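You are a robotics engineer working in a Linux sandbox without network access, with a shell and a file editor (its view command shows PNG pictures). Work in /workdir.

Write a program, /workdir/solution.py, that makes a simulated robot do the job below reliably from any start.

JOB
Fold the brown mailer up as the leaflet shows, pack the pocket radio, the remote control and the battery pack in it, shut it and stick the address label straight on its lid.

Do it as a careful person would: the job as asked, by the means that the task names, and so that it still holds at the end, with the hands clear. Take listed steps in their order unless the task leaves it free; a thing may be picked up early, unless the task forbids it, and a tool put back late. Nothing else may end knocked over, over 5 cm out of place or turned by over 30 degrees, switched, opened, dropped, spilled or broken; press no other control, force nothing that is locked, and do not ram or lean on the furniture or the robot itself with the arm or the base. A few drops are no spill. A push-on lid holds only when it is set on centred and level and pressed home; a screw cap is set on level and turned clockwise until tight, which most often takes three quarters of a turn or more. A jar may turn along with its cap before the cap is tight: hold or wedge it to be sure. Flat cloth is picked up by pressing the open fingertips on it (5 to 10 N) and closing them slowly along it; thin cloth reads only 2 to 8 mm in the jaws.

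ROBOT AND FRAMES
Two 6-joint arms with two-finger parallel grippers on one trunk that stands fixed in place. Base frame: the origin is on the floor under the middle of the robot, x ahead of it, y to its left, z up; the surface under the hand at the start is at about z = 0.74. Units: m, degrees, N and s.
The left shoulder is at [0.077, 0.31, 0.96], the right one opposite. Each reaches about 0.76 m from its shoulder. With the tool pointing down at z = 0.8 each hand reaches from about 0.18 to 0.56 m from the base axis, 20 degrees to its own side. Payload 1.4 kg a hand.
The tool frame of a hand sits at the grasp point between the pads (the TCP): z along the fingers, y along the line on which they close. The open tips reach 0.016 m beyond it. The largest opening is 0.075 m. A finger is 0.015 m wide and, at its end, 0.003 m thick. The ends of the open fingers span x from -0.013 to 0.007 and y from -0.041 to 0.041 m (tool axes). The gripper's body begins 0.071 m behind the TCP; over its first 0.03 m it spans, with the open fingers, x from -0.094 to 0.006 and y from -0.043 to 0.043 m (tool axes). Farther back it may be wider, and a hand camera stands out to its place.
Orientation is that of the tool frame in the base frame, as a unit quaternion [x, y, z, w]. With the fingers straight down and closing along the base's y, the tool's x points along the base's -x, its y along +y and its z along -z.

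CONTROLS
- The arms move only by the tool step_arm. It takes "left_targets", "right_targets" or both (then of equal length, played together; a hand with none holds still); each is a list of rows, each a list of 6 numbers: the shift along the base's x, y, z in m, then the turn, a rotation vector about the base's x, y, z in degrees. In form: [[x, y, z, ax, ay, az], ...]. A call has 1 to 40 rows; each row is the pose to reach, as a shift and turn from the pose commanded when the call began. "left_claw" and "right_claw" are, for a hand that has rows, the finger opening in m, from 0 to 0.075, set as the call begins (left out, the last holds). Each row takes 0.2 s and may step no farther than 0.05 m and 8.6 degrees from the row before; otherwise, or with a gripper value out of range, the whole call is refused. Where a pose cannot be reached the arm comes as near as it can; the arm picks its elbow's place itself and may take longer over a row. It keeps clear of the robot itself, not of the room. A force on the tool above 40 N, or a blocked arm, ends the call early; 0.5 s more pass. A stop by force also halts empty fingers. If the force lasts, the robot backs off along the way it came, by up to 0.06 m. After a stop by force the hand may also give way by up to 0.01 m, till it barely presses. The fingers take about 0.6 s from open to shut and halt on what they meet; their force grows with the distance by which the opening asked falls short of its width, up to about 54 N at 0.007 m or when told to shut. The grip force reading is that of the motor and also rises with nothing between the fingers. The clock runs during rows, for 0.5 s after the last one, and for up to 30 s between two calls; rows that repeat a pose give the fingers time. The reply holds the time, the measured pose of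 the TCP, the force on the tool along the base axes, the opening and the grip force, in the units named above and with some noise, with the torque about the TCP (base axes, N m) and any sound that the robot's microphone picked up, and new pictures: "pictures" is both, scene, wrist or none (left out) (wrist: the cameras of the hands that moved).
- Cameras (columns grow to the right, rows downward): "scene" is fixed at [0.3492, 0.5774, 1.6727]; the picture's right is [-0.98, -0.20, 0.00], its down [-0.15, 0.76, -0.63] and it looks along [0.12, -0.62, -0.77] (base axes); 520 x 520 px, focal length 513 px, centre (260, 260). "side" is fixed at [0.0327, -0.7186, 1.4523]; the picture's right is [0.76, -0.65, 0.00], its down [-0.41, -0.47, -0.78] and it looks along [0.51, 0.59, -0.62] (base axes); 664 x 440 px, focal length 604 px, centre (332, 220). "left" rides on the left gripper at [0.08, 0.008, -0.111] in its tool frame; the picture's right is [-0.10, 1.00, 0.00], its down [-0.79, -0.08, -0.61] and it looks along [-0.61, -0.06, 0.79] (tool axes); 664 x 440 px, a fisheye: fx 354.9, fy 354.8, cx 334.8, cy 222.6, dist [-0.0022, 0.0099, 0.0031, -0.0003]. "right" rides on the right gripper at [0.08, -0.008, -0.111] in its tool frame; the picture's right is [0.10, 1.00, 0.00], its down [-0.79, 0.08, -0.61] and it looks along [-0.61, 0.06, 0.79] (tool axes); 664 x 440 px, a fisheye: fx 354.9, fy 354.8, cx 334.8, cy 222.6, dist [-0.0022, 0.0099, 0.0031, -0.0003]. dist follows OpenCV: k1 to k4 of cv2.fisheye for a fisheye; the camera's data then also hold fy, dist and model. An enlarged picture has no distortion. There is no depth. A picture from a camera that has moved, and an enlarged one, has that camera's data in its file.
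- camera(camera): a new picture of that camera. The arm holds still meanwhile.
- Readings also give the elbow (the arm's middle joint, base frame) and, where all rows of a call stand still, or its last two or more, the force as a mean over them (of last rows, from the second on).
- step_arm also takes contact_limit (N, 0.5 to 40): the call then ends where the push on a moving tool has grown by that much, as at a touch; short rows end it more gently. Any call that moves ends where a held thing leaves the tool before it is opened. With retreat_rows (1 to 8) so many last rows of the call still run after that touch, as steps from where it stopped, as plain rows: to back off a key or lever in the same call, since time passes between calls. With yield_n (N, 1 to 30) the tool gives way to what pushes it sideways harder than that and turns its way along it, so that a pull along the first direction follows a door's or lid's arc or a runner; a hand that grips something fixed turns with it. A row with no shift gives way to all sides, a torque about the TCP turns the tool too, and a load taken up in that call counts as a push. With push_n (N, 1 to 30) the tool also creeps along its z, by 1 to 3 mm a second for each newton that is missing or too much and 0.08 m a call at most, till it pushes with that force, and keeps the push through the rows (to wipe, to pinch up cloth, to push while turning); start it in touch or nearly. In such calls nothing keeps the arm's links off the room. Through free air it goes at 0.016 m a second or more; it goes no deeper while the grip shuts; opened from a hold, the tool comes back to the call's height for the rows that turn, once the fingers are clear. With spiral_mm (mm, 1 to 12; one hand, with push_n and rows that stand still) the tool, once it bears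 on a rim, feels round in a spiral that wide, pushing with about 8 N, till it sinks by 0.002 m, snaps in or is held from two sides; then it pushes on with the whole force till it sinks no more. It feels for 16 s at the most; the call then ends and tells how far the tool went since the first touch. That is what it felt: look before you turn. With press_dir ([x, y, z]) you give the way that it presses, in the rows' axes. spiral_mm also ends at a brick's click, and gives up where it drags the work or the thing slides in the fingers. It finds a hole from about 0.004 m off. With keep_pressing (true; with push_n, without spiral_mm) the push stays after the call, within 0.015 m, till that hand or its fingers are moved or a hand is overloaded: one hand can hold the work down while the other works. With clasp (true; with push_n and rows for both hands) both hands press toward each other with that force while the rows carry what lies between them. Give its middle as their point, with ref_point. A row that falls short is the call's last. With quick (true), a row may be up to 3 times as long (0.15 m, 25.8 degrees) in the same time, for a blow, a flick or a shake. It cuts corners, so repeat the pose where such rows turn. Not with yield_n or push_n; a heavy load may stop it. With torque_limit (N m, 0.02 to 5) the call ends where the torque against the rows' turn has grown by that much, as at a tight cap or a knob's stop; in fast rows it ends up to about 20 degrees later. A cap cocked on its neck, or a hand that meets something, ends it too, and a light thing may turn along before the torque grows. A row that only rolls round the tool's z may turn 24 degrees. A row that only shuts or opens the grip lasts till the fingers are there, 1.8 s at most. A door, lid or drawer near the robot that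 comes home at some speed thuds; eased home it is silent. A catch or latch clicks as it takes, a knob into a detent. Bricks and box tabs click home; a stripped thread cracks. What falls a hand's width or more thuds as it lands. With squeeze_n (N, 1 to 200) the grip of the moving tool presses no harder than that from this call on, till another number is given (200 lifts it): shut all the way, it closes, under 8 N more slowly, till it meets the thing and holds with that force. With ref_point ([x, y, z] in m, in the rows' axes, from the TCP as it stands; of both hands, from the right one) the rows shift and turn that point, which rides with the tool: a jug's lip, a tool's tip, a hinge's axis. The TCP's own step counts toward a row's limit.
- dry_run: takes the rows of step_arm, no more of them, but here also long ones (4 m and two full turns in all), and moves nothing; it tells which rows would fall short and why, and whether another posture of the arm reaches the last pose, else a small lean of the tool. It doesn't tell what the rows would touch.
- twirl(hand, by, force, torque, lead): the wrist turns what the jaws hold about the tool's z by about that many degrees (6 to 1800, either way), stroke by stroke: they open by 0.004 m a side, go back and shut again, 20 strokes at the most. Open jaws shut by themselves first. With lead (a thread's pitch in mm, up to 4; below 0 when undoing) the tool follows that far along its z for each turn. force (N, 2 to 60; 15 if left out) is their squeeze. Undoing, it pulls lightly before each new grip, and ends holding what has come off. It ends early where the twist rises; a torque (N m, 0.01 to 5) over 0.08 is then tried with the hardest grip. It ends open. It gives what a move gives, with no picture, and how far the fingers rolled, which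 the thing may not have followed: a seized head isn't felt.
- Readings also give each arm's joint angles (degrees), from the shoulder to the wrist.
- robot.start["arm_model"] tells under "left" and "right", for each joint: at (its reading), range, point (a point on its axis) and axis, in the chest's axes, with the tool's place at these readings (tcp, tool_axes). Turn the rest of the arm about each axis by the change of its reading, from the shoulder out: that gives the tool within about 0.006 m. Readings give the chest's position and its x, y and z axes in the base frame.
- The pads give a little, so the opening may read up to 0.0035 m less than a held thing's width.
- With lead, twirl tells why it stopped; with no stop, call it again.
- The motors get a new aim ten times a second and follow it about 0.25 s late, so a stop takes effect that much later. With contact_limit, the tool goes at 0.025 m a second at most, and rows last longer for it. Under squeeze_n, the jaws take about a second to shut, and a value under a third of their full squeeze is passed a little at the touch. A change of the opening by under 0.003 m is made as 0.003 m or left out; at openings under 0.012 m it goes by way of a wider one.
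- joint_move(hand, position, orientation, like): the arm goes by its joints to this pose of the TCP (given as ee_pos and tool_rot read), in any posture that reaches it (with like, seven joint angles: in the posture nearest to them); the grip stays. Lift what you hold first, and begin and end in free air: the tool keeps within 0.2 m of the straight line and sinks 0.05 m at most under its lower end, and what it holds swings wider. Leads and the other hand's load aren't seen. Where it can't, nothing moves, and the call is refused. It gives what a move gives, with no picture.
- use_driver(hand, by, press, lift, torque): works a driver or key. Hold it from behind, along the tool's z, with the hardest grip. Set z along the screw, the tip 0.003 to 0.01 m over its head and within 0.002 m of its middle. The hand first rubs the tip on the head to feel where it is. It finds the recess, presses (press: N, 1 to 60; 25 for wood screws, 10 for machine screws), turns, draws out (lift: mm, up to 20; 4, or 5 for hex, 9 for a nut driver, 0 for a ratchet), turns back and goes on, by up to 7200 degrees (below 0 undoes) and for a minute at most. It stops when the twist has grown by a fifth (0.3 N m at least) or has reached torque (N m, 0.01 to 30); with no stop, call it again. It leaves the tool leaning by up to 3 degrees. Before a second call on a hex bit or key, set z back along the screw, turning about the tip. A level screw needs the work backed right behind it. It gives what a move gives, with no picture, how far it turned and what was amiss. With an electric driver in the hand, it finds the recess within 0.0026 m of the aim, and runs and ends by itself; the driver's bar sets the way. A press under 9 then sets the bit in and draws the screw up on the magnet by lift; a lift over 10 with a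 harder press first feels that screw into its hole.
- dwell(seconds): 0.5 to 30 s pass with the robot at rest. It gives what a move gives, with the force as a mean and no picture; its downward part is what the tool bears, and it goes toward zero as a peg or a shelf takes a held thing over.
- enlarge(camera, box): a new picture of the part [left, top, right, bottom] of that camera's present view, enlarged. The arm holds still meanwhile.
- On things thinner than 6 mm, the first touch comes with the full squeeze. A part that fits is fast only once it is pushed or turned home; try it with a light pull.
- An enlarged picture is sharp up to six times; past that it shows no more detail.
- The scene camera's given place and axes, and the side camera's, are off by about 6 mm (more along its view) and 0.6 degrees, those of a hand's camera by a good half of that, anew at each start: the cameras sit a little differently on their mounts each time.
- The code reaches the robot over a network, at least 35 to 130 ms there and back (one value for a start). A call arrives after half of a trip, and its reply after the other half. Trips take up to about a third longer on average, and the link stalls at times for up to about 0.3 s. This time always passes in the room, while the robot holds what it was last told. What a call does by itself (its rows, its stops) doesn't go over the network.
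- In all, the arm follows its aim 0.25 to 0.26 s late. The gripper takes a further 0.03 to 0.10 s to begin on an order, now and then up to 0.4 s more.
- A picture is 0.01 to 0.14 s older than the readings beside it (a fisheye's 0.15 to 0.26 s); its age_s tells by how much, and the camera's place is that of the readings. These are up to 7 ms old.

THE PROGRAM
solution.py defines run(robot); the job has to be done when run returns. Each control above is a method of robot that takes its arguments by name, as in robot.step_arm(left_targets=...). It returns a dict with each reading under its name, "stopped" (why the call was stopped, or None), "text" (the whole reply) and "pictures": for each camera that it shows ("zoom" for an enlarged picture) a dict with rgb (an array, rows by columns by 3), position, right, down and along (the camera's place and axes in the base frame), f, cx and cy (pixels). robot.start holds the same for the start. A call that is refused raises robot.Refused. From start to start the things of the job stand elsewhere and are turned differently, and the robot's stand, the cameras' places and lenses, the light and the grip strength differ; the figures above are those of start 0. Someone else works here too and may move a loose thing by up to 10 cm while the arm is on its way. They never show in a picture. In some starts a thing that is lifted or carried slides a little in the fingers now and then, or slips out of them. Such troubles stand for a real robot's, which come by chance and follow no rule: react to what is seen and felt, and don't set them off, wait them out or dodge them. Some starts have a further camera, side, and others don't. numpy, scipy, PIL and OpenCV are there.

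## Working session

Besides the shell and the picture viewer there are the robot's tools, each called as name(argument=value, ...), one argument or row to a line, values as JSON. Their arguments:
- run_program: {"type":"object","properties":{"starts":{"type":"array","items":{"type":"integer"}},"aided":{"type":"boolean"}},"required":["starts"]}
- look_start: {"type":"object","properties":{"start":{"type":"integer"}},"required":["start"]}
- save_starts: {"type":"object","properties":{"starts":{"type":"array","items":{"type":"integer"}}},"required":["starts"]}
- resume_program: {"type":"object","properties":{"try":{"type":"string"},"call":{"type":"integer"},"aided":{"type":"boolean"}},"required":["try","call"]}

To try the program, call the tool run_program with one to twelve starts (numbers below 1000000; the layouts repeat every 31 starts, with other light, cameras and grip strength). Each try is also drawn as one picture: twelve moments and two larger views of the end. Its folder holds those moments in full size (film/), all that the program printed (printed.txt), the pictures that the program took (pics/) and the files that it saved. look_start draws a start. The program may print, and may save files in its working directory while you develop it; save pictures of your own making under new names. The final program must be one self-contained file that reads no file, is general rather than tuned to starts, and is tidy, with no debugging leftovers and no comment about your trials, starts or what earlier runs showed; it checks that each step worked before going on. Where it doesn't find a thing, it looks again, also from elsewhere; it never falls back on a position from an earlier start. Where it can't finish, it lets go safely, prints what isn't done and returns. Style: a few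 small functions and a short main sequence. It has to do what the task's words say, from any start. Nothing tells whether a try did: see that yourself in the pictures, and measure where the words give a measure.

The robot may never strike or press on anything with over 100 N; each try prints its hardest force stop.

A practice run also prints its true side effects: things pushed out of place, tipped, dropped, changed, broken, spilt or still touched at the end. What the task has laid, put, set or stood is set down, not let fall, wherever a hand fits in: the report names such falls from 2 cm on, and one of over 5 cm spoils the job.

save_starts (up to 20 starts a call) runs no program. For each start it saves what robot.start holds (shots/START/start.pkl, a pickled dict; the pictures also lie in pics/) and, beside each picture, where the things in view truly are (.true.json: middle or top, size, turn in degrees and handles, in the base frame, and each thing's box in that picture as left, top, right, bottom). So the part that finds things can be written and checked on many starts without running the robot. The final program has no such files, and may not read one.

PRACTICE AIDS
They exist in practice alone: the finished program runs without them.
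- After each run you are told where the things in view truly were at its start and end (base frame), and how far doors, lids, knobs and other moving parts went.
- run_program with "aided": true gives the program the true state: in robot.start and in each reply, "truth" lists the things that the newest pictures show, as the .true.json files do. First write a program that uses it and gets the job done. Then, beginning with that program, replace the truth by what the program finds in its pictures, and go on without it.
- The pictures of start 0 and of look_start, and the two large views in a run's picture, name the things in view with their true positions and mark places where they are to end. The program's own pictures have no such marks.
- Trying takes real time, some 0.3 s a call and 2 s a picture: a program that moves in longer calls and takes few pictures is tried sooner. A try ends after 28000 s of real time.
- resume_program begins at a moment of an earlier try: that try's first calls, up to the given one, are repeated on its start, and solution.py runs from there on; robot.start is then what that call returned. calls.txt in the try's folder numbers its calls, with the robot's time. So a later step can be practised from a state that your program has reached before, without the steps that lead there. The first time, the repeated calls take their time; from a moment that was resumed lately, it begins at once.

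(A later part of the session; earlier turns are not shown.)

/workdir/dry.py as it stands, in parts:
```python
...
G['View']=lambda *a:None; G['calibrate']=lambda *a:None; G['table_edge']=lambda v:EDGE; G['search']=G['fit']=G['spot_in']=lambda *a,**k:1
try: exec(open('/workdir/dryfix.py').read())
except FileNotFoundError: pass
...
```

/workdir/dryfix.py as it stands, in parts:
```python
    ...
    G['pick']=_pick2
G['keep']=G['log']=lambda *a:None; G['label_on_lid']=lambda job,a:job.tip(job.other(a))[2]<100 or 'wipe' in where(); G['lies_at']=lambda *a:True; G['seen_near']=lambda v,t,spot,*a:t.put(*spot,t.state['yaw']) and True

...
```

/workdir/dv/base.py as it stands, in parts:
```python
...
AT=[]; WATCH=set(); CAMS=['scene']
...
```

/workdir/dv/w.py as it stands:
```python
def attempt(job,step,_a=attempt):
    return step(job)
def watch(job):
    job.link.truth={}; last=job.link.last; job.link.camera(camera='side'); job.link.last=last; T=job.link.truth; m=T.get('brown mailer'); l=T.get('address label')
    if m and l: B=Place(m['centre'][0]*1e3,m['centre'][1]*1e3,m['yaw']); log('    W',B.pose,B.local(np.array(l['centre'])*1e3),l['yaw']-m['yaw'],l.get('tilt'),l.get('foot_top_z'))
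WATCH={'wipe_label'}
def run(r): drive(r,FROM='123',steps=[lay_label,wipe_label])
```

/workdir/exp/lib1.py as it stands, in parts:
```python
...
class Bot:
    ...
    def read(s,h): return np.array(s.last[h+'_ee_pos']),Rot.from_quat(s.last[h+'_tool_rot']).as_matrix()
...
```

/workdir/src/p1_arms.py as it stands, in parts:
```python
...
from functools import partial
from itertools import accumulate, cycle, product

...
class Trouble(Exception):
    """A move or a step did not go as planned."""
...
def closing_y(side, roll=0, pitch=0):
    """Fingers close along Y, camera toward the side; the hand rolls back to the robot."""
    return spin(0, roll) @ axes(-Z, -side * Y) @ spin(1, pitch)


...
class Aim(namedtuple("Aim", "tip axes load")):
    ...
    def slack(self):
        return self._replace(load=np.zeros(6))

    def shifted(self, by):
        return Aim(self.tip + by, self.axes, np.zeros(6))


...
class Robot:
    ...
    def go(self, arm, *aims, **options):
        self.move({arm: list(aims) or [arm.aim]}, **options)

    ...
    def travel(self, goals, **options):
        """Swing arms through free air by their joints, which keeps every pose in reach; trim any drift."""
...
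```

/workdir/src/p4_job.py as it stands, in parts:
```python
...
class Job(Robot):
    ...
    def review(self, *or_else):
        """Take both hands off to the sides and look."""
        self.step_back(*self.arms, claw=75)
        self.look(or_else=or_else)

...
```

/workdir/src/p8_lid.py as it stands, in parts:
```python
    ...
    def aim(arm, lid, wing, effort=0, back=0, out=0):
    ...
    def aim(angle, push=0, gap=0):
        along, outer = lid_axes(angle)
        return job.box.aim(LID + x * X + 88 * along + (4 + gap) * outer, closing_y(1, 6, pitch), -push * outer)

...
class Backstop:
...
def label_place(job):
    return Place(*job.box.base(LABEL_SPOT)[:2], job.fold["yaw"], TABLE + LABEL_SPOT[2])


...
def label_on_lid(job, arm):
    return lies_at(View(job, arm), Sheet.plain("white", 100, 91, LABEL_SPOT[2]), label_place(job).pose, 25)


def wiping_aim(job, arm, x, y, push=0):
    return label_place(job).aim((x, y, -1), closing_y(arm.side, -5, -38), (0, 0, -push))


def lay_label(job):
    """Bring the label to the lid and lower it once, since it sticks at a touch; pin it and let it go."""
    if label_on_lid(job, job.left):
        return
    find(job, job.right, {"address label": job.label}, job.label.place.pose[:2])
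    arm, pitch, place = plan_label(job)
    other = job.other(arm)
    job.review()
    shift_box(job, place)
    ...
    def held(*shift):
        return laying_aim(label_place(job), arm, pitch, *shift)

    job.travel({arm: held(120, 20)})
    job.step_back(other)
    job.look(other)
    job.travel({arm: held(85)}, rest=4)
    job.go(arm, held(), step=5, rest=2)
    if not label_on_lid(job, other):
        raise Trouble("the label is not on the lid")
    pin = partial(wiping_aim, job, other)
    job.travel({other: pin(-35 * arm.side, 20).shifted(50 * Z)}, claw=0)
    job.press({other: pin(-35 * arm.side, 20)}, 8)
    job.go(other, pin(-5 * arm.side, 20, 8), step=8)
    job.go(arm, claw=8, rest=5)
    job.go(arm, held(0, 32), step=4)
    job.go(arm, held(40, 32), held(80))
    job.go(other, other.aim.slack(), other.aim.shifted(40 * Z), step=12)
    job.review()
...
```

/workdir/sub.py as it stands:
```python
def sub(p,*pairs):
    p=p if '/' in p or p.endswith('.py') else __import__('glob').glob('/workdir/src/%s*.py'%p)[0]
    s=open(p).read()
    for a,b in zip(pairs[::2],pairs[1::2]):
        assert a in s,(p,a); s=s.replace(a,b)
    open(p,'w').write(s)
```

View /workdir/runs/125_start14/film.png

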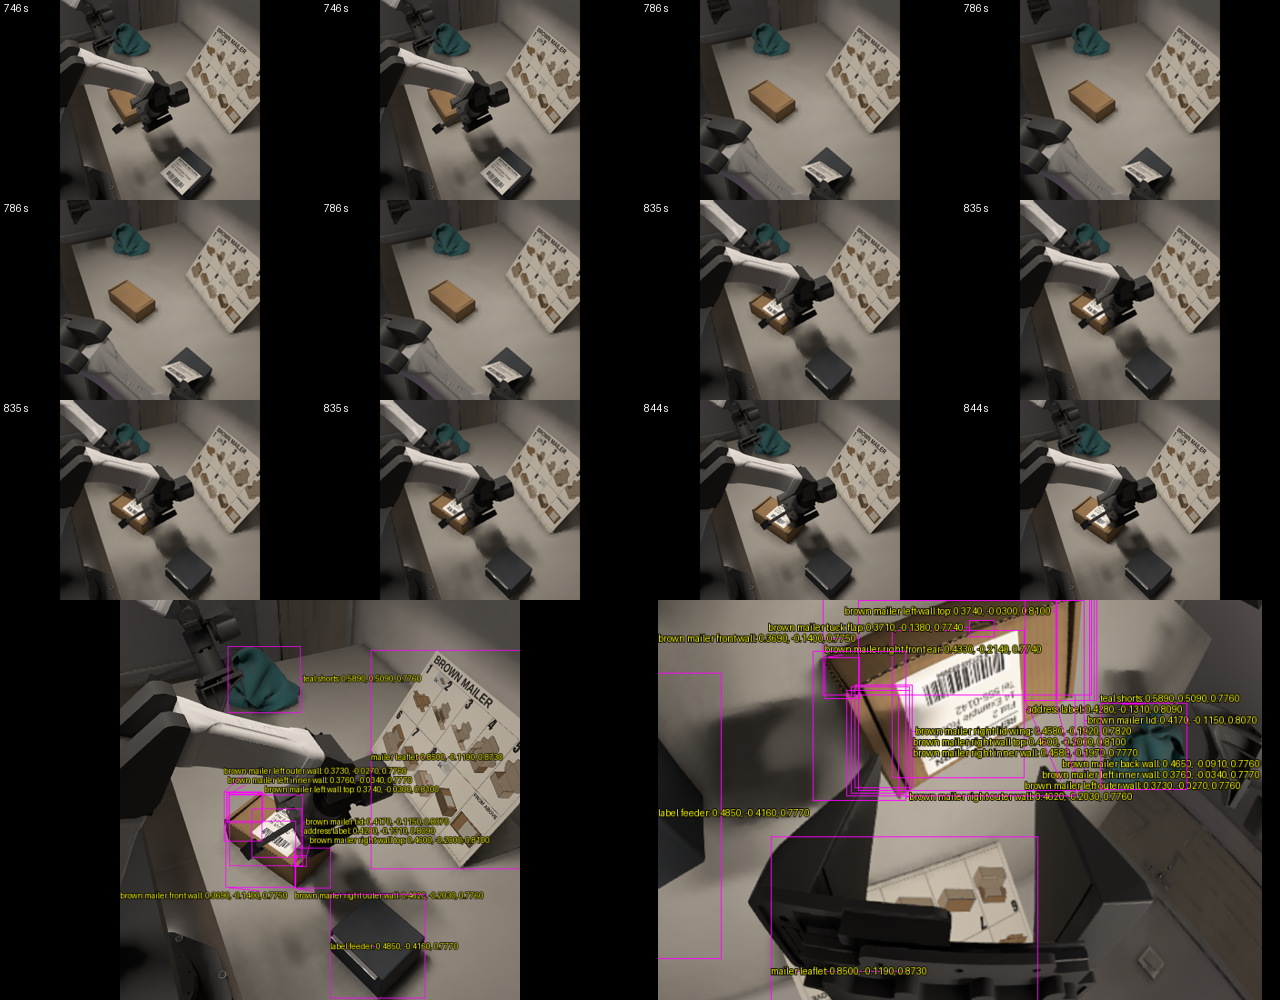

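```bash
cd /workdir && python3 - <<'E'
from sub import sub
p='src/p8_lid.py'; s=open(p).read()
a=s.index("def wiping_aim"); b=s.index("def lay_label")
s=s[:a]+'''def dab(job, arm, spots):
    """Press on one spot of the label after another, and stay on the last; wiping would drag the mailer along."""
    aims = [label_place(job).aim((*spot, 0), closing_y(arm.side, -5, -38), (0, 0, -8)) for spot in spots]
    job.travel({arm: aims[0].shifted(50 * Z)}, claw=0)
    path = [stage for aim in aims for stage in (aim.shifted(10 * Z), aim.slack(), aim, aim, aim.slack(), aim.shifted(10 * Z))]
    job.go(arm, *path[:-2], step=20, rest=1)


def lift_off(job, arm):
    job.go(arm, arm.aim.slack(), arm.aim.shifted(40 * Z), step=15)
    job.review()


'''+s[b:]
a=s.index("    pin = partial(wiping_aim")
s=s[:a]+'''    dab(job, other, [(arm.side * x, y) for x, y in ((-38, 30), (-38, -10), (-8, 30))])
    job.go(arm, claw=8, rest=5)
    job.go(arm, held(0, 32), step=4)
    job.go(arm, held(40, 32), held(80))
    lift_off(job, other)


def press_label(job):
    """Press the label on all over, toward the corner by which it was held."""
    arm = job.left if job.fold["yaw"] > -90 else job.right
    dab(job, arm, [(-arm.side * x, y) for x in range(-40, 41, 20) for y in (34, 0, -34)])
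    lift_off(job, arm)
    if not label_on_lid(job, arm):
        raise Trouble("the label is not on the lid")
'''
open(p,'w').write(s)
sub('p9','wipe_label','press_label'); sub('p1','accumulate, cycle, product','accumulate, product'); sub('dryfix.py',"'wipe' in","'press_label' in")
E
sed -i "s/wipe_label/press_label/g" dv/w.py; sed -i "s/WATCH={'press_label'}/WATCH={'dab','lift_off'}/" dv/w.py; ./b w; ./dr -later -label | cut -c1-200
```

```text
1940 solution.py
calls 65 rows 912
calls 65 rows 904
lay_label:256 LR n29 0:39 2:39
lift_off:228<lay_label:257 LR n29 0:39 2:39
peel_label:205<lay_label:241 rhand:body n1 18:23 | rarm:body n1 18:28
peel_label:206<lay_label:241 rhand:body n1 18:28
peel_label:202<lay_label:241 lfing:lid n1 26:4
lift_off:229<lay_label:257 LR n2 5:40 25:40
```

resume_program(
  try="123_start14",
  call=534,
  aided=true,
)

```text
start 14: the program ran to its end; ended at 862 s after 64 calls; force stops 0; side effects: none; picture: runs/126_start14/film.png
truly, at the start (base frame, m): brown mailer middle [0.376, -0.081, 0.741], turned -82.0 degrees; pocket radio middle [0.334, 0.216, 0.748], turned -82.0 degrees; brown mailer inside top [0.38, -0.08, 0.743], turned -82.0 degrees; remote control middle [0.462, 0.275, 0.748], turned -116.0 degrees; battery pack middle [0.545, 0.192, 0.748], turned -96.0 degrees; address label middle [0.449, -0.428, 0.815], turned -71.0 degrees; brown mailer front wall middle [0.289, -0.093, 0.741], turned to 0.0 degrees (shut 90.0, open 0.0); brown mailer right front ear middle [0.306, -0.21, 0.741], turned to -0.0 degrees (shut 90.0, open 0.0); brown mailer right outer wall middle [0.393, -0.212, 0.741], turned to -0.0 degrees (shut 90.0, open 0.0); brown mailer left front ear middle [0.274, 0.025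, 0.741], turned to -0.0 degrees (shut 90.0, open 0.0); brown mailer right wall top middle [0.398, -0.249, 0.741], turned to 0.0 degrees (shut 90.0, open 0.0); brown mailer back wall middle [0.463, -0.069, 0.741], turned to -0.0 degrees (shut 90.0, open 0.0); brown mailer left outer wall middle [0.358, 0.05, 0.741], turned to -0.0 degrees (shut 90.0, open 0.0); brown mailer right back ear middle [0.477, -0.187, 0.741], turned to 0.0 degrees (shut 90.0, open 0.0); brown mailer right inner wall middle [0.403, -0.286, 0.741], turned to 0.0 degrees (shut 90.0, open 0.0); brown mailer left wall top middle [0.353, 0.087, 0.741], turned to 0.0 degrees (shut 90.0, open 0.0)
truly, at the end (base frame, m): address label middle [0.436, -0.018, 0.809], turned -71.0 degrees; brown mailer left wall top middle [0.393, 0.09, 0.81], turned to 85.9 degrees (shut 90.0, open 0.0); brown mailer right wall top middle [0.462, -0.088, 0.81], turned to 85.9 degrees (shut 90.0, open 0.0); brown mailer left outer wall middle [0.392, 0.093, 0.776], turned to 89.6 degrees (shut 90.0, open 0.0); brown mailer left lid wing middle [0.398, 0.083, 0.782], turned to 89.1 degrees (shut 90.0, open 0.0); brown mailer left inner wall middle [0.395, 0.086, 0.777], turned to 93.5 degrees (shut 90.0, open 0.0); brown mailer right outer wall middle [0.463, -0.091, 0.776], turned to 89.6 degrees (shut 90.0, open 0.0); brown mailer right lid wing middle [0.46, -0.08, 0.782], turned to 89.1 degrees (shut 90.0, open 0.0); brown mailer right inner wall middle [0.46, -0.085, 0.777], turned to 93.5 degrees (shut 90.0, open 0.0); brown mailer lid middle [0.428, 0.001, 0.807], turned to 91.4 degrees (shut 90.0, open 0.0); brown mailer front wall middle [0.377, -0.019, 0.775], turned to 89.3 degrees (shut 90.0, open 0.0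); brown mailer tuck flap middle [0.38, -0.018, 0.774], turned to 88.2 degrees (shut 90.0, open 0.0); brown mailer back wall middle [0.477, 0.02, 0.776], turned to 91.1 degrees (shut 90.0, open 0.0); label feeder middle [0.485, -0.416, 0.777], turned -71.0 degrees; teal shorts middle [0.589, 0.509, 0.776], its own corners (two of the hem, then the upper outer ends) [[0.539, 0.521, 0.741], [0.545, 0.403, 0.741], [0.655, 0.391, 0.744], [0.677, 0.54, 0.742]], the middle of its top edge [0.609, 0.433, 0.741], 18% lying open; mailer leaflet middle [0.85, -0.119, 0.873], turned -92.0 degrees
truly, parts that move: brown mailer front wall turns from 90 (shut) to 0 (open) degrees: 0 at the start, 0 to 89.3 on the way, 89.3 at the end; brown mailer right front ear turns from 90 (shut) to 0 (open) degrees: -0 at the start, -0 to 89.5 on the way, 89.5 at the end; brown mailer right outer wall turns from 90 (shut) to 0 (open) degrees: -0 at the start, -0 to 90.3 on the way, 89.6 at the end; brown mailer left front ear turns from 90 (shut) to 0 (open) degrees: -0 at the start, -0 to -0 on the way, -0 at the end; brown mailer right wall top turns from 90 (shut) to 0 (open) degrees: 0 at the start, 0 to 85.9 on the way, 85.9 at the end; brown mailer back wall turns from 90 (shut) to 0 (open) degrees: -0 at the start, -0 to 91.1 on the way, 91.1 at the end; brown mailer left outer wall turns from 90 (shut) to 0 (open) degrees: -0 at the start, -0 to 90.4 on the way, 89.6 at the end; brown mailer right back ear turns from 90 (shut) to 0 (open) degrees: 0 at the start, 0 to 0 on the way, 0 at the end
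all done 598 calls
```

```bash
cd /workdir && ./lw 126 565 700 | cut -c1-150 | grep -v NEAR | tail -22
python3 - <<'E'
from sub import sub
sub('p9','for tries_left in 3, 2, 1, 0:','for tries_left in range(4, -1, -1):','tries_left < 3','tries_left < 4')
E
./b all
```

```text
 #565 lay_label:1775 R[62 -32 79]>[62 -32 80] f[-1 1 0] s3 
 #567 dab:1747 L[-18 30 120]>[-16 32 122] o5.9 f[0 0 -1] s3 
 #569 dab:1749 L[12 30 70]>[11 31 73] f[2 0 -10] s11 
 #571 lay_label:1779 R[62 -32 79]>[63 -31 80] o8.1 f[0 0 0] s3 other s12
 #572 lay_label:1780 R[62 -64 79]>[62 -65 77] o8.1 f[0 -1 1] s1 other s12
 #573 lay_label:1781 R[62 -32 159]>[61 -32 158] o8.1 f[0 -1 0] s4 other s11
 #574 lift_off:1753 L[12 30 110]>[13 31 112] f[1 1 -1] s1 
 #576 lift_off:1754 L[-193 15 150]>[-192 16 150] f[0 0 0] s3 R[175 -82 150]>[175 -83 150] f[0 -1 1] s3 
LOOK 4 #579 lift_off:1754 m0.89 0.2s [429.9 -0 -70.2] > [431.3 -0.3 -69.6] err ?
MARK 10 call 580 t 821.6 real 65 pics 15
STEP 10 press_label
 #581 dab:1747 L[-20 34 120]>[-17 40 122] o14.8 f[0 0 -1] s4 
 #583 dab:1749 L[0 0 80]>[0 -3 78] f[-1 0 2] s4 
 #585 dab:1749 L[20 -34 70]>[18 -37 71] f[0 0 -5] s7 
 #587 dab:1749 L[60 34 70]>[58 31 74] f[0 0 -5] s9 
 #589 dab:1749 L[60 -34 70]>[59 -37 70] f[0 0 -9] s12 
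 #591 lift_off:1753 L[60 -34 110]>[59 -36 110] f[-1 0 1] s1 
 #593 lift_off:1754 L[-192 17 150]>[-193 14 150] f[0 0 1] s2 R[174 -84 150]>[175 -85 150] f[0 -1 0] s3 
LOOK 5 #596 lift_off:1754 m0.92 0.2s [431.3 -0.3 -69.6] > [431.6 -0.8 -69.5] err ?
MARK 11 call 598 t 862.0 real 97 pics 25
PRINT all done 598 calls

1934 solution.py
```

run_program(
  starts=[1,2,3,4],
  aided=true,
)

```text
start 1: the program ran to its end; ended at 256 s after 207 calls; force stops 0; side effects: none; picture: runs/127_start1/film.png
truly, at the start (base frame, m): brown mailer middle [0.327, 0.022, 0.741], turned -88.0 degrees; pocket radio middle [0.295, 0.326, 0.748], turned -97.0 degrees; brown mailer inside top [0.331, 0.022, 0.743], turned -88.0 degrees; remote control middle [0.406, 0.359, 0.748], turned -92.0 degrees; battery pack middle [0.472, 0.336, 0.748], turned -71.0 degrees; address label middle [0.389, -0.352, 0.815], turned -75.0 degrees; brown mailer left inner wall middle [0.318, 0.228, 0.741], turned to 0.0 degrees (shut 90.0, open 0.0); brown mailer right front ear middle [0.245, -0.101, 0.741], turned to -0.0 degrees (shut 90.0, open 0.0); brown mailer left wall top middle [0.32, 0.191, 0.741], turned to 0.0 degrees (shut 90.0, open 0.0); brown mailer front wall middle [0.239, 0.018, 0.741], turned to 0.0 degrees (shut 90.0, open 0.0); brown mailer right outer wall middle [0.332, -0.111, 0.741], turned to -0.0 degrees (shut 90.0, open 0.0); brown mailer left outer wall middle [0.321, 0.154, 0.741], turned to -0.0 degrees (shut 90.0, open 0.0); brown mailer right wall top middle [0.334, -0.148, 0.741], turned to 0.0 degrees (shut 90.0, open 0.0); brown mailer left front ear middle [0.235, 0.137, 0.741], turned to -0.0 degrees (shut 90.0, open 0.0); brown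 mailer left back ear middle [0.408, 0.144, 0.741], turned to 0.0 degrees (shut 90.0, open 0.0); brown mailer right inner wall middle [0.335, -0.185, 0.741], turned to 0.0 degrees (shut 90.0, open 0.0)
truly, at the end (base frame, m): brown mailer middle [0.327, 0.022, 0.741], turned -88.0 degrees; pocket radio middle [0.295, 0.326, 0.748], turned -97.0 degrees; brown mailer inside top [0.331, 0.022, 0.743], turned -88.0 degrees; remote control middle [0.406, 0.359, 0.748], turned -92.0 degrees; battery pack middle [0.472, 0.336, 0.748], turned -71.0 degrees; address label middle [0.389, -0.352, 0.815], turned -75.0 degrees; brown mailer right inner wall middle [0.335, -0.185, 0.741], turned to 0.0 degrees (shut 90.0, open 0.0); brown mailer right wall top middle [0.334, -0.148, 0.741], turned to 0.0 degrees (shut 90.0, open 0.0); brown mailer right outer wall middle [0.332, -0.111, 0.741], turned to -0.0 degrees (shut 90.0, open 0.0); brown mailer right back ear middle [0.418, -0.093, 0.741], turned to 0.0 degrees (shut 90.0, open 0.0); brown mailer right front ear middle [0.245, -0.101, 0.741], turned to -0.0 degrees (shut 90.0, open 0.0); label feeder middle [0.425, -0.343, 0.777], turned -75.0 degrees; brown mailer left lid wing middle [0.496, 0.141, 0.741], turned to 0.0 degrees (shut 90.0, open 0.0); brown mailer right lid wing middle [0.506, -0.083, 0.741], turned to 0.0 degrees (shut 90.0, open 0.0); brown mailer left back ear middle [0.408, 0.144, 0.741], turned to 0.0 degrees (shut 90.0, open 0.0); brown mailer left inner wall middle [0.318, 0.228, 0.741], turned to 0.0 degrees (shut 90.0, open 0.0)
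truly, parts that move: brown mailer left inner wall turns from 90 (shut) to 0 (open) degrees: 0 at the start, 0 to 0 on the way, 0 at the end; brown mailer right front ear turns from 90 (shut) to 0 (open) degrees: -0 at the start, -0 to -0 on the way, -0 at the end; brown mailer left wall top turns from 90 (shut) to 0 (open) degrees: 0 at the start, 0 to 0 on the way, 0 at the end; brown mailer front wall turns from 90 (shut) to 0 (open) degrees: 0 at the start, 0 to 0 on the way, 0 at the end; brown mailer right outer wall turns from 90 (shut) to 0 (open) degrees: -0 at the start, -0 to -0 on the way, -0 at the end; brown mailer left outer wall turns from 90 (shut) to 0 (open) degrees: -0 at the start, -0 to -0 on the way, -0 at the end; brown mailer right wall top turns from 90 (shut) to 0 (open) degrees: 0 at the start, 0 to 0 on the way, 0 at the end; brown mailer left front ear turns from 90 (shut) to 0 (open) degrees: -0 at the start, -0 to -0 on the way, -0 at the end
survey: not found: pocket radio
survey: not found: pocket radio
survey: not found: pocket radio
survey: not found: pocket radio
survey: not found: pocket radio
FAILED 0 survey not found: pocket radio

start 2: the program ran to its end; ended at 707 s after 451 calls; force stops 0; side effects: remote control was let fall 3 cm into its place; picture: runs/127_start2/film.png
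truly, at the start (base frame, m): brown mailer middle [0.409, -0.117, 0.741], turned -87.0 degrees; pocket radio middle [0.41, 0.188, 0.748], turned -93.0 degrees; brown mailer inside top [0.413, -0.116, 0.743], turned -87.0 degrees; remote control middle [0.496, 0.21, 0.748], turned -99.0 degrees; battery pack middle [0.588, 0.146, 0.748], turned -115.0 degrees; address label middle [0.504, -0.5, 0.815], turned -99.0 degrees; brown mailer front wall middle [0.321, -0.121, 0.741], turned to 0.0 degrees (shut 90.0, open 0.0); brown mailer right front ear middle [0.329, -0.24, 0.741], turned to -0.0 degrees (shut 90.0, open 0.0); brown mailer left front ear middle [0.317, -0.002, 0.741], turned to -0.0 degrees (shut 90.0, open 0.0); brown mailer right outer wall middle [0.416, -0.249, 0.741], turned to -0.0 degrees (shut 90.0, open 0.0); brown mailer left outer wall middle [0.402, 0.016, 0.741], turned to -0.0 degrees (shut 90.0, open 0.0); brown mailer right wall top middle [0.418, -0.286, 0.741], turned to 0.0 degrees (shut 90.0, open 0.0); brown mailer back wall middle [0.497, -0.112, 0.741], turned to -0.0 degrees (shut 90.0, open 0.0); brown mailer left wall top middle [0.4, 0.053, 0.741], turned to 0.0 degrees (shut 90.0, open 0.0); brown mailer right back ear middle [0.502, -0.231, 0.741], turned to 0.0 degrees (shut 90.0, open 0.0); brown mailer right inner wall middle [0.419, -0.323, 0.741], turned to 0.0 degrees (shut 90.0, open 0.0)
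truly, at the end (base frame, m): brown mailer middle [0.357, -0.01, 0.741], turned -64.0 degrees; pocket radio middle [0.38, -0.001, 0.751], turned -64.0 degrees; brown mailer inside top [0.361, -0.009, 0.743], turned -64.0 degrees; remote control middle [0.427, 0.316, 0.759], turned -76.0 degrees; battery pack middle [0.588, 0.146, 0.748], turned -115.0 degrees; address label middle [0.504, -0.5, 0.815], turned -99.0 degrees; brown mailer right lid wing middle [0.449, -0.091, 0.861], turned to 0.1 degrees (shut 90.0, open 0.0); brown mailer left lid wing middle [0.351, 0.111, 0.861], turned to 0.6 degrees (shut 90.0, open 0.0); brown mailer right wall top middle [0.399, -0.096, 0.81], turned to 86.4 degrees (shut 90.0, open 0.0); brown mailer left wall top middle [0.316, 0.076, 0.81], turned to 85.7 degrees (shut 90.0, open 0.0); brown mailer right front ear middle [0.371, -0.109, 0.774], turned to 89.5 degrees (shut 90.0, open 0.0); brown mailer right outer wall middle [0.4, -0.099, 0.776], turned to 89.6 degrees (shut 90.0, open 0.0); brown mailer right inner wall middle [0.397, -0.093, 0.776], turned to 93.0 degrees (shut 90.0, open 0.0); brown mailer left front ear middle [0.289, 0.062, 0.774], turned to 89.5 degrees (shut 90.0, open 0.0); brown mailer left outer wall middle [0.315, 0.079, 0.776], turned to 89.6 degrees (shut 90.0, open 0.0); brown mailer left inner wall middle [0.318, 0.072, 0.777], turned to 93.7 degrees (shut 90.0, open 0.0)
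truly, parts that move: brown mailer front wall turns from 90 (shut) to 0 (open) degrees: 0 at the start, -4.7 to 161.9 on the way, 89.4 at the end; brown mailer right front ear turns from 90 (shut) to 0 (open) degrees: -0 at the start, -78.9 to 164.1 on the way, 89.5 at the end; brown mailer left front ear turns from 90 (shut) to 0 (open) degrees: -0 at the start, -78.9 to 161.4 on the way, 89.5 at the end; brown mailer right outer wall turns from 90 (shut) to 0 (open) degrees: -0 at the start, -0 to 90.4 on the way, 89.6 at the end; brown mailer left outer wall turns from 90 (shut) to 0 (open) degrees: -0 at the start, -0 to 90.4 on the way, 89.6 at the end; brown mailer right wall top turns from 90 (shut) to 0 (open) degrees: 0 at the start, -0.8 to 98.9 on the way, 86.4 at the end; brown mailer back wall turns from 90 (shut) to 0 (open) degrees: -0 at the start, -0.2 to 111.8 on the way, 90.8 at the end; brown mailer left wall top turns from 90 (shut) to 0 (open) degrees: 0 at the start, -0.4 to 99.2 on the way, 85.7 at the end
pack: the remote control slipped from the fingers
pack: not found: remote control
pack: not found: remote control
pack: left hand out of reach, approached as far as the arm can: row 1 (row 1: the arm would meet the robot's body; short by 0.005 m and 0.0 degrees)
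pack: left hand out of reach, approached as far as the arm can: row 1 (row 1: the arm would meet the robot's body; short by 0.005 m and 0.0 degrees)
FAILED 6 pack left hand out of reach, approached as far as the arm can: row 1 (row 1: the arm would meet the robot's body; short by 0.005 m and 0.0 degrees)

start 3: the program ran to its end; ended at 961 s after 555 calls; force stops 0; side effects: none; picture: runs/127_start3/film.png
truly, at the start (base frame, m): brown mailer middle [0.389, -0.014, 0.741], turned -63.0 degrees; pocket radio middle [0.342, 0.296, 0.748], turned -126.0 degrees; brown mailer inside top [0.392, -0.012, 0.743], turned -63.0 degrees; remote control middle [0.447, 0.323, 0.748], turned -91.0 degrees; battery pack middle [0.548, 0.296, 0.748], turned -84.0 degrees; address label middle [0.487, -0.308, 0.815], turned -94.0 degrees; brown mailer left inner wall middle [0.295, 0.17, 0.741], turned to 0.0 degrees (shut 90.0, open 0.0); brown mailer left wall top middle [0.311, 0.137, 0.741], turned to 0.0 degrees (shut 90.0, open 0.0); brown mailer left outer wall middle [0.328, 0.104, 0.741], turned to -0.0 degrees (shut 90.0, open 0.0); brown mailer left back ear middle [0.412, 0.131, 0.741], turned to 0.0 degrees (shut 90.0, open 0.0); brown mailer left front ear middle [0.258, 0.052, 0.741], turned to -0.0 degrees (shut 90.0, open 0.0); brown mailer left lid wing middle [0.493, 0.165, 0.741], turned to 0.0 degrees (shut 90.0, open 0.0); label feeder middle [0.525, -0.31, 0.777], turned -94.0 degrees; duster middle [0.495, -0.572, 0.761], its own corners [[0.571, -0.52, 0.741], [0.575, -0.598, 0.741], [0.419, -0.607, 0.741], [0.524, -0.53, 0.768]], 23% lying open; brown mailer back wall middle [0.467, 0.026, 0.741], turned to -0.0 degrees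 (shut 90.0, open 0.0); brown mailer right front ear middle [0.366, -0.159, 0.741], turned to -0.0 degrees (shut 90.0, open 0.0)
truly, at the end (base frame, m): brown mailer middle [0.352, -0.017, 0.741], turned -76.0 degrees; pocket radio middle [0.359, -0.012, 0.751], turned 103.0 degrees; brown mailer inside top [0.355, -0.016, 0.743], turned -76.0 degrees; remote control middle [0.358, -0.014, 0.767], turned -78.0 degrees; battery pack middle [0.354, -0.011, 0.782], turned -78.0 degrees; address label middle [0.487, -0.308, 0.815], turned -94.0 degrees; brown mailer lid middle [0.364, -0.014, 0.842], turned to 51.2 degrees (shut 90.0, open 0.0); brown mailer right lid wing middle [0.371, -0.103, 0.822], turned to 88.3 degrees (shut 90.0, open 0.0); brown mailer right wall top middle [0.375, -0.109, 0.81], turned to 86.1 degrees (shut 90.0, open 0.0); brown mailer left lid wing middle [0.327, 0.067, 0.822], turned to 88.3 degrees (shut 90.0, open 0.0); brown mailer left wall top middle [0.328, 0.075, 0.81], turned to 85.3 degrees (shut 90.0, open 0.0); brown mailer tuck flap middle [0.302, -0.03, 0.854], turned to 80.9 degrees (shut 90.0, open 0.0); brown mailer right outer wall middle [0.376, -0.113, 0.776], turned to 89.6 degrees (shut 90.0, open 0.0); brown mailer back wall middle [0.404, -0.004, 0.776], turned to 90.4 degrees (shut 90.0, open 0.0); brown mailer right inner wall middle [0.374, -0.106, 0.777], turned to 93.2 degrees (shut 90.0, open 0.0); brown mailer left back ear middle [0.357, 0.082, 0.774], turned to 89.5 degrees (shut 90.0, open 0.0)
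truly, parts that move: brown mailer left inner wall turns from 90 (shut) to 0 (open) degrees: 0 at the start, -0.4 to 110 on the way, 94.1 at the end; brown mailer left wall top turns from 90 (shut) to 0 (open) degrees: 0 at the start, -0.5 to 98.5 on the way, 85.3 at the end; brown mailer left outer wall turns from 90 (shut) to 0 (open) degrees: -0 at the start, -0 to 90.4 on the way, 89.6 at the end; brown mailer left back ear turns from 90 (shut) to 0 (open) degrees: 0 at the start, 0 to 143.3 on the way, 89.5 at the end; brown mailer left front ear turns from 90 (shut) to 0 (open) degrees: -0 at the start, -78.9 to 164.6 on the way, 89.5 at the end; brown mailer left lid wing turns from 90 (shut) to 0 (open) degrees: 0 at the start, 0 to 102.2 on the way, 88.3 at the end; brown mailer back wall turns from 90 (shut) to 0 (open) degrees: -0 at the start, -0.2 to 110.7 on the way, 90.4 at the end; brown mailer right front ear turns from 90 (shut) to 0 (open) degrees: -0 at the start, -78.9 to 163.8 on the way, 89.5 at the end
raise_walls: the mailer would not slide into place
shut: the flap did not go in
shut: the flap did not go in
shut: the flap did not go in
shut: the flap did not go in
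shut: the flap did not go in
FAILED 7 shut the flap did not go in

start 4: the program ran to its end; ended at 263 s after 207 calls; force stops 0; side effects: none; picture: runs/127_start4/film.png
truly, at the start (base frame, m): brown mailer middle [0.308, -0.177, 0.741], turned -99.0 degrees; pocket radio middle [0.282, 0.183, 0.748], turned -70.0 degrees; brown mailer inside top [0.312, -0.178, 0.743], turned -99.0 degrees; remote control middle [0.381, 0.214, 0.748], turned -89.0 degrees; battery pack middle [0.452, 0.145, 0.748], turned -79.0 degrees; address label middle [0.397, -0.51, 0.815], turned -84.0 degrees; brown mailer left inner wall middle [0.342, 0.027, 0.741], turned to 0.0 degrees (shut 90.0, open 0.0); brown mailer back wall middle [0.395, -0.191, 0.741], turned to -0.0 degrees (shut 90.0, open 0.0); brown mailer left wall top middle [0.336, -0.009, 0.741], turned to 0.0 degrees (shut 90.0, open 0.0); brown mailer left front ear middle [0.242, -0.046, 0.741], turned to -0.0 degrees (shut 90.0, open 0.0); brown mailer left outer wall middle [0.33, -0.046, 0.741], turned to -0.0 degrees (shut 90.0, open 0.0); brown mailer right back ear middle [0.374, -0.308, 0.741], turned to 0.0 degrees (shut 90.0, open 0.0); brown mailer right outer wall middle [0.287, -0.308, 0.741], turned to -0.0 degrees (shut 90.0, open 0.0); brown mailer front wall middle [0.222, -0.163, 0.741], turned to 0.0 degrees (shut 90.0, open 0.0); brown mailer lid middle [0.481, -0.205, 0.741], turned to -0.0 degrees (shut 90.0, open 0.0); brown mailer right wall top middle [0.281, -0.345, 0.741], turned to 0.0 degrees (shut 90.0, open 0.0)
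truly, at the end (base frame, m): brown mailer middle [0.308, -0.177, 0.741], turned -99.0 degrees; pocket radio middle [0.282, 0.183, 0.748], turned -70.0 degrees; brown mailer inside top [0.312, -0.178, 0.743], turned -99.0 degrees; remote control middle [0.381, 0.214, 0.748], turned -89.0 degrees; battery pack middle [0.452, 0.145, 0.748], turned -79.0 degrees; address label middle [0.397, -0.51, 0.815], turned -84.0 degrees; brown mailer back wall middle [0.395, -0.191, 0.741], turned to -0.0 degrees (shut 90.0, open 0.0); teal shorts middle [0.539, 0.459, 0.776], its own corners (two of the hem, then the upper outer ends) [[0.489, 0.471, 0.741], [0.495, 0.353, 0.741], [0.605, 0.341, 0.744], [0.627, 0.49, 0.742]], the middle of its top edge [0.559, 0.383, 0.741], 18% lying open; brown mailer lid middle [0.481, -0.205, 0.741], turned to -0.0 degrees (shut 90.0, open 0.0); brown mailer left back ear middle [0.413, -0.074, 0.741], turned to 0.0 degrees (shut 90.0, open 0.0); brown mailer right back ear middle [0.374, -0.308, 0.741], turned to 0.0 degrees (shut 90.0, open 0.0); brown mailer left outer wall middle [0.33, -0.046, 0.741], turned to -0.0 degrees (shut 90.0, open 0.0); brown mailer front wall middle [0.222, -0.163, 0.741], turned to 0.0 degrees (shut 90.0, open 0.0); brown mailer right outer wall middle [0.287, -0.308, 0.741], turned to -0.0 degrees (shut 90.0, open 0.0); brown mailer left lid wing middle [0.498, -0.095, 0.741], turned to 0.0 degrees (shut 90.0, open 0.0); brown mailer right lid wing middle [0.462, -0.316, 0.741], turned to 0.0 degrees (shut 90.0, open 0.0)
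truly, parts that move: brown mailer left inner wall turns from 90 (shut) to 0 (open) degrees: 0 at the start, 0 to 0 on the way, 0 at the end; brown mailer back wall turns from 90 (shut) to 0 (open) degrees: -0 at the start, -0 to -0 on the way, -0 at the end; brown mailer left wall top turns from 90 (shut) to 0 (open) degrees: 0 at the start, 0 to 0 on the way, 0 at the end; brown mailer left front ear turns from 90 (shut) to 0 (open) degrees: -0 at the start, -0 to -0 on the way, -0 at the end; brown mailer left outer wall turns from 90 (shut) to 0 (open) degrees: -0 at the start, -0 to -0 on the way, -0 at the end; brown mailer right back ear turns from 90 (shut) to 0 (open) degrees: 0 at the start, 0 to 0 on the way, 0 at the end; brown mailer right outer wall turns from 90 (shut) to 0 (open) degrees: -0 at the start, -0 to -0 on the way, -0 at the end; brown mailer front wall turns from 90 (shut) to 0 (open) degrees: 0 at the start, 0 to 0 on the way, 0 at the end
survey: not found: pocket radio
survey: not found: pocket radio
survey: not found: pocket radio
survey: not found: pocket radio
survey: not found: pocket radio
FAILED 0 survey not found: pocket radio
```

```bash
cd /workdir; ls; wc -l src/*.py; ls runs | tail -8
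```

```text
O.pkl
b
cal.py
cal2.py
coll.py
dev.py
dr
dry.py
dryfix.py
dv
edges.pkl
exp
force.py
geo.py
lay.py
lg
lw
mk
mont.py
pics
rect.py
runs
shots
smoke.py
solution.py
src
start0
sub.py
summ.py
t.py
top.py
v
  320 src/p1_arms.py
  294 src/p2_eyes.py
   94 src/p3_survey.py
  176 src/p4_job.py
  243 src/p5_walls.py
  258 src/p6_sides.py
  140 src/p7_pack.py
  266 src/p8_lid.py
   41 src/p9_main.py
 1832 total
123_start14
124_start14
125_start14
126_start14
127_start1
127_start2
127_start3
127_start4
```

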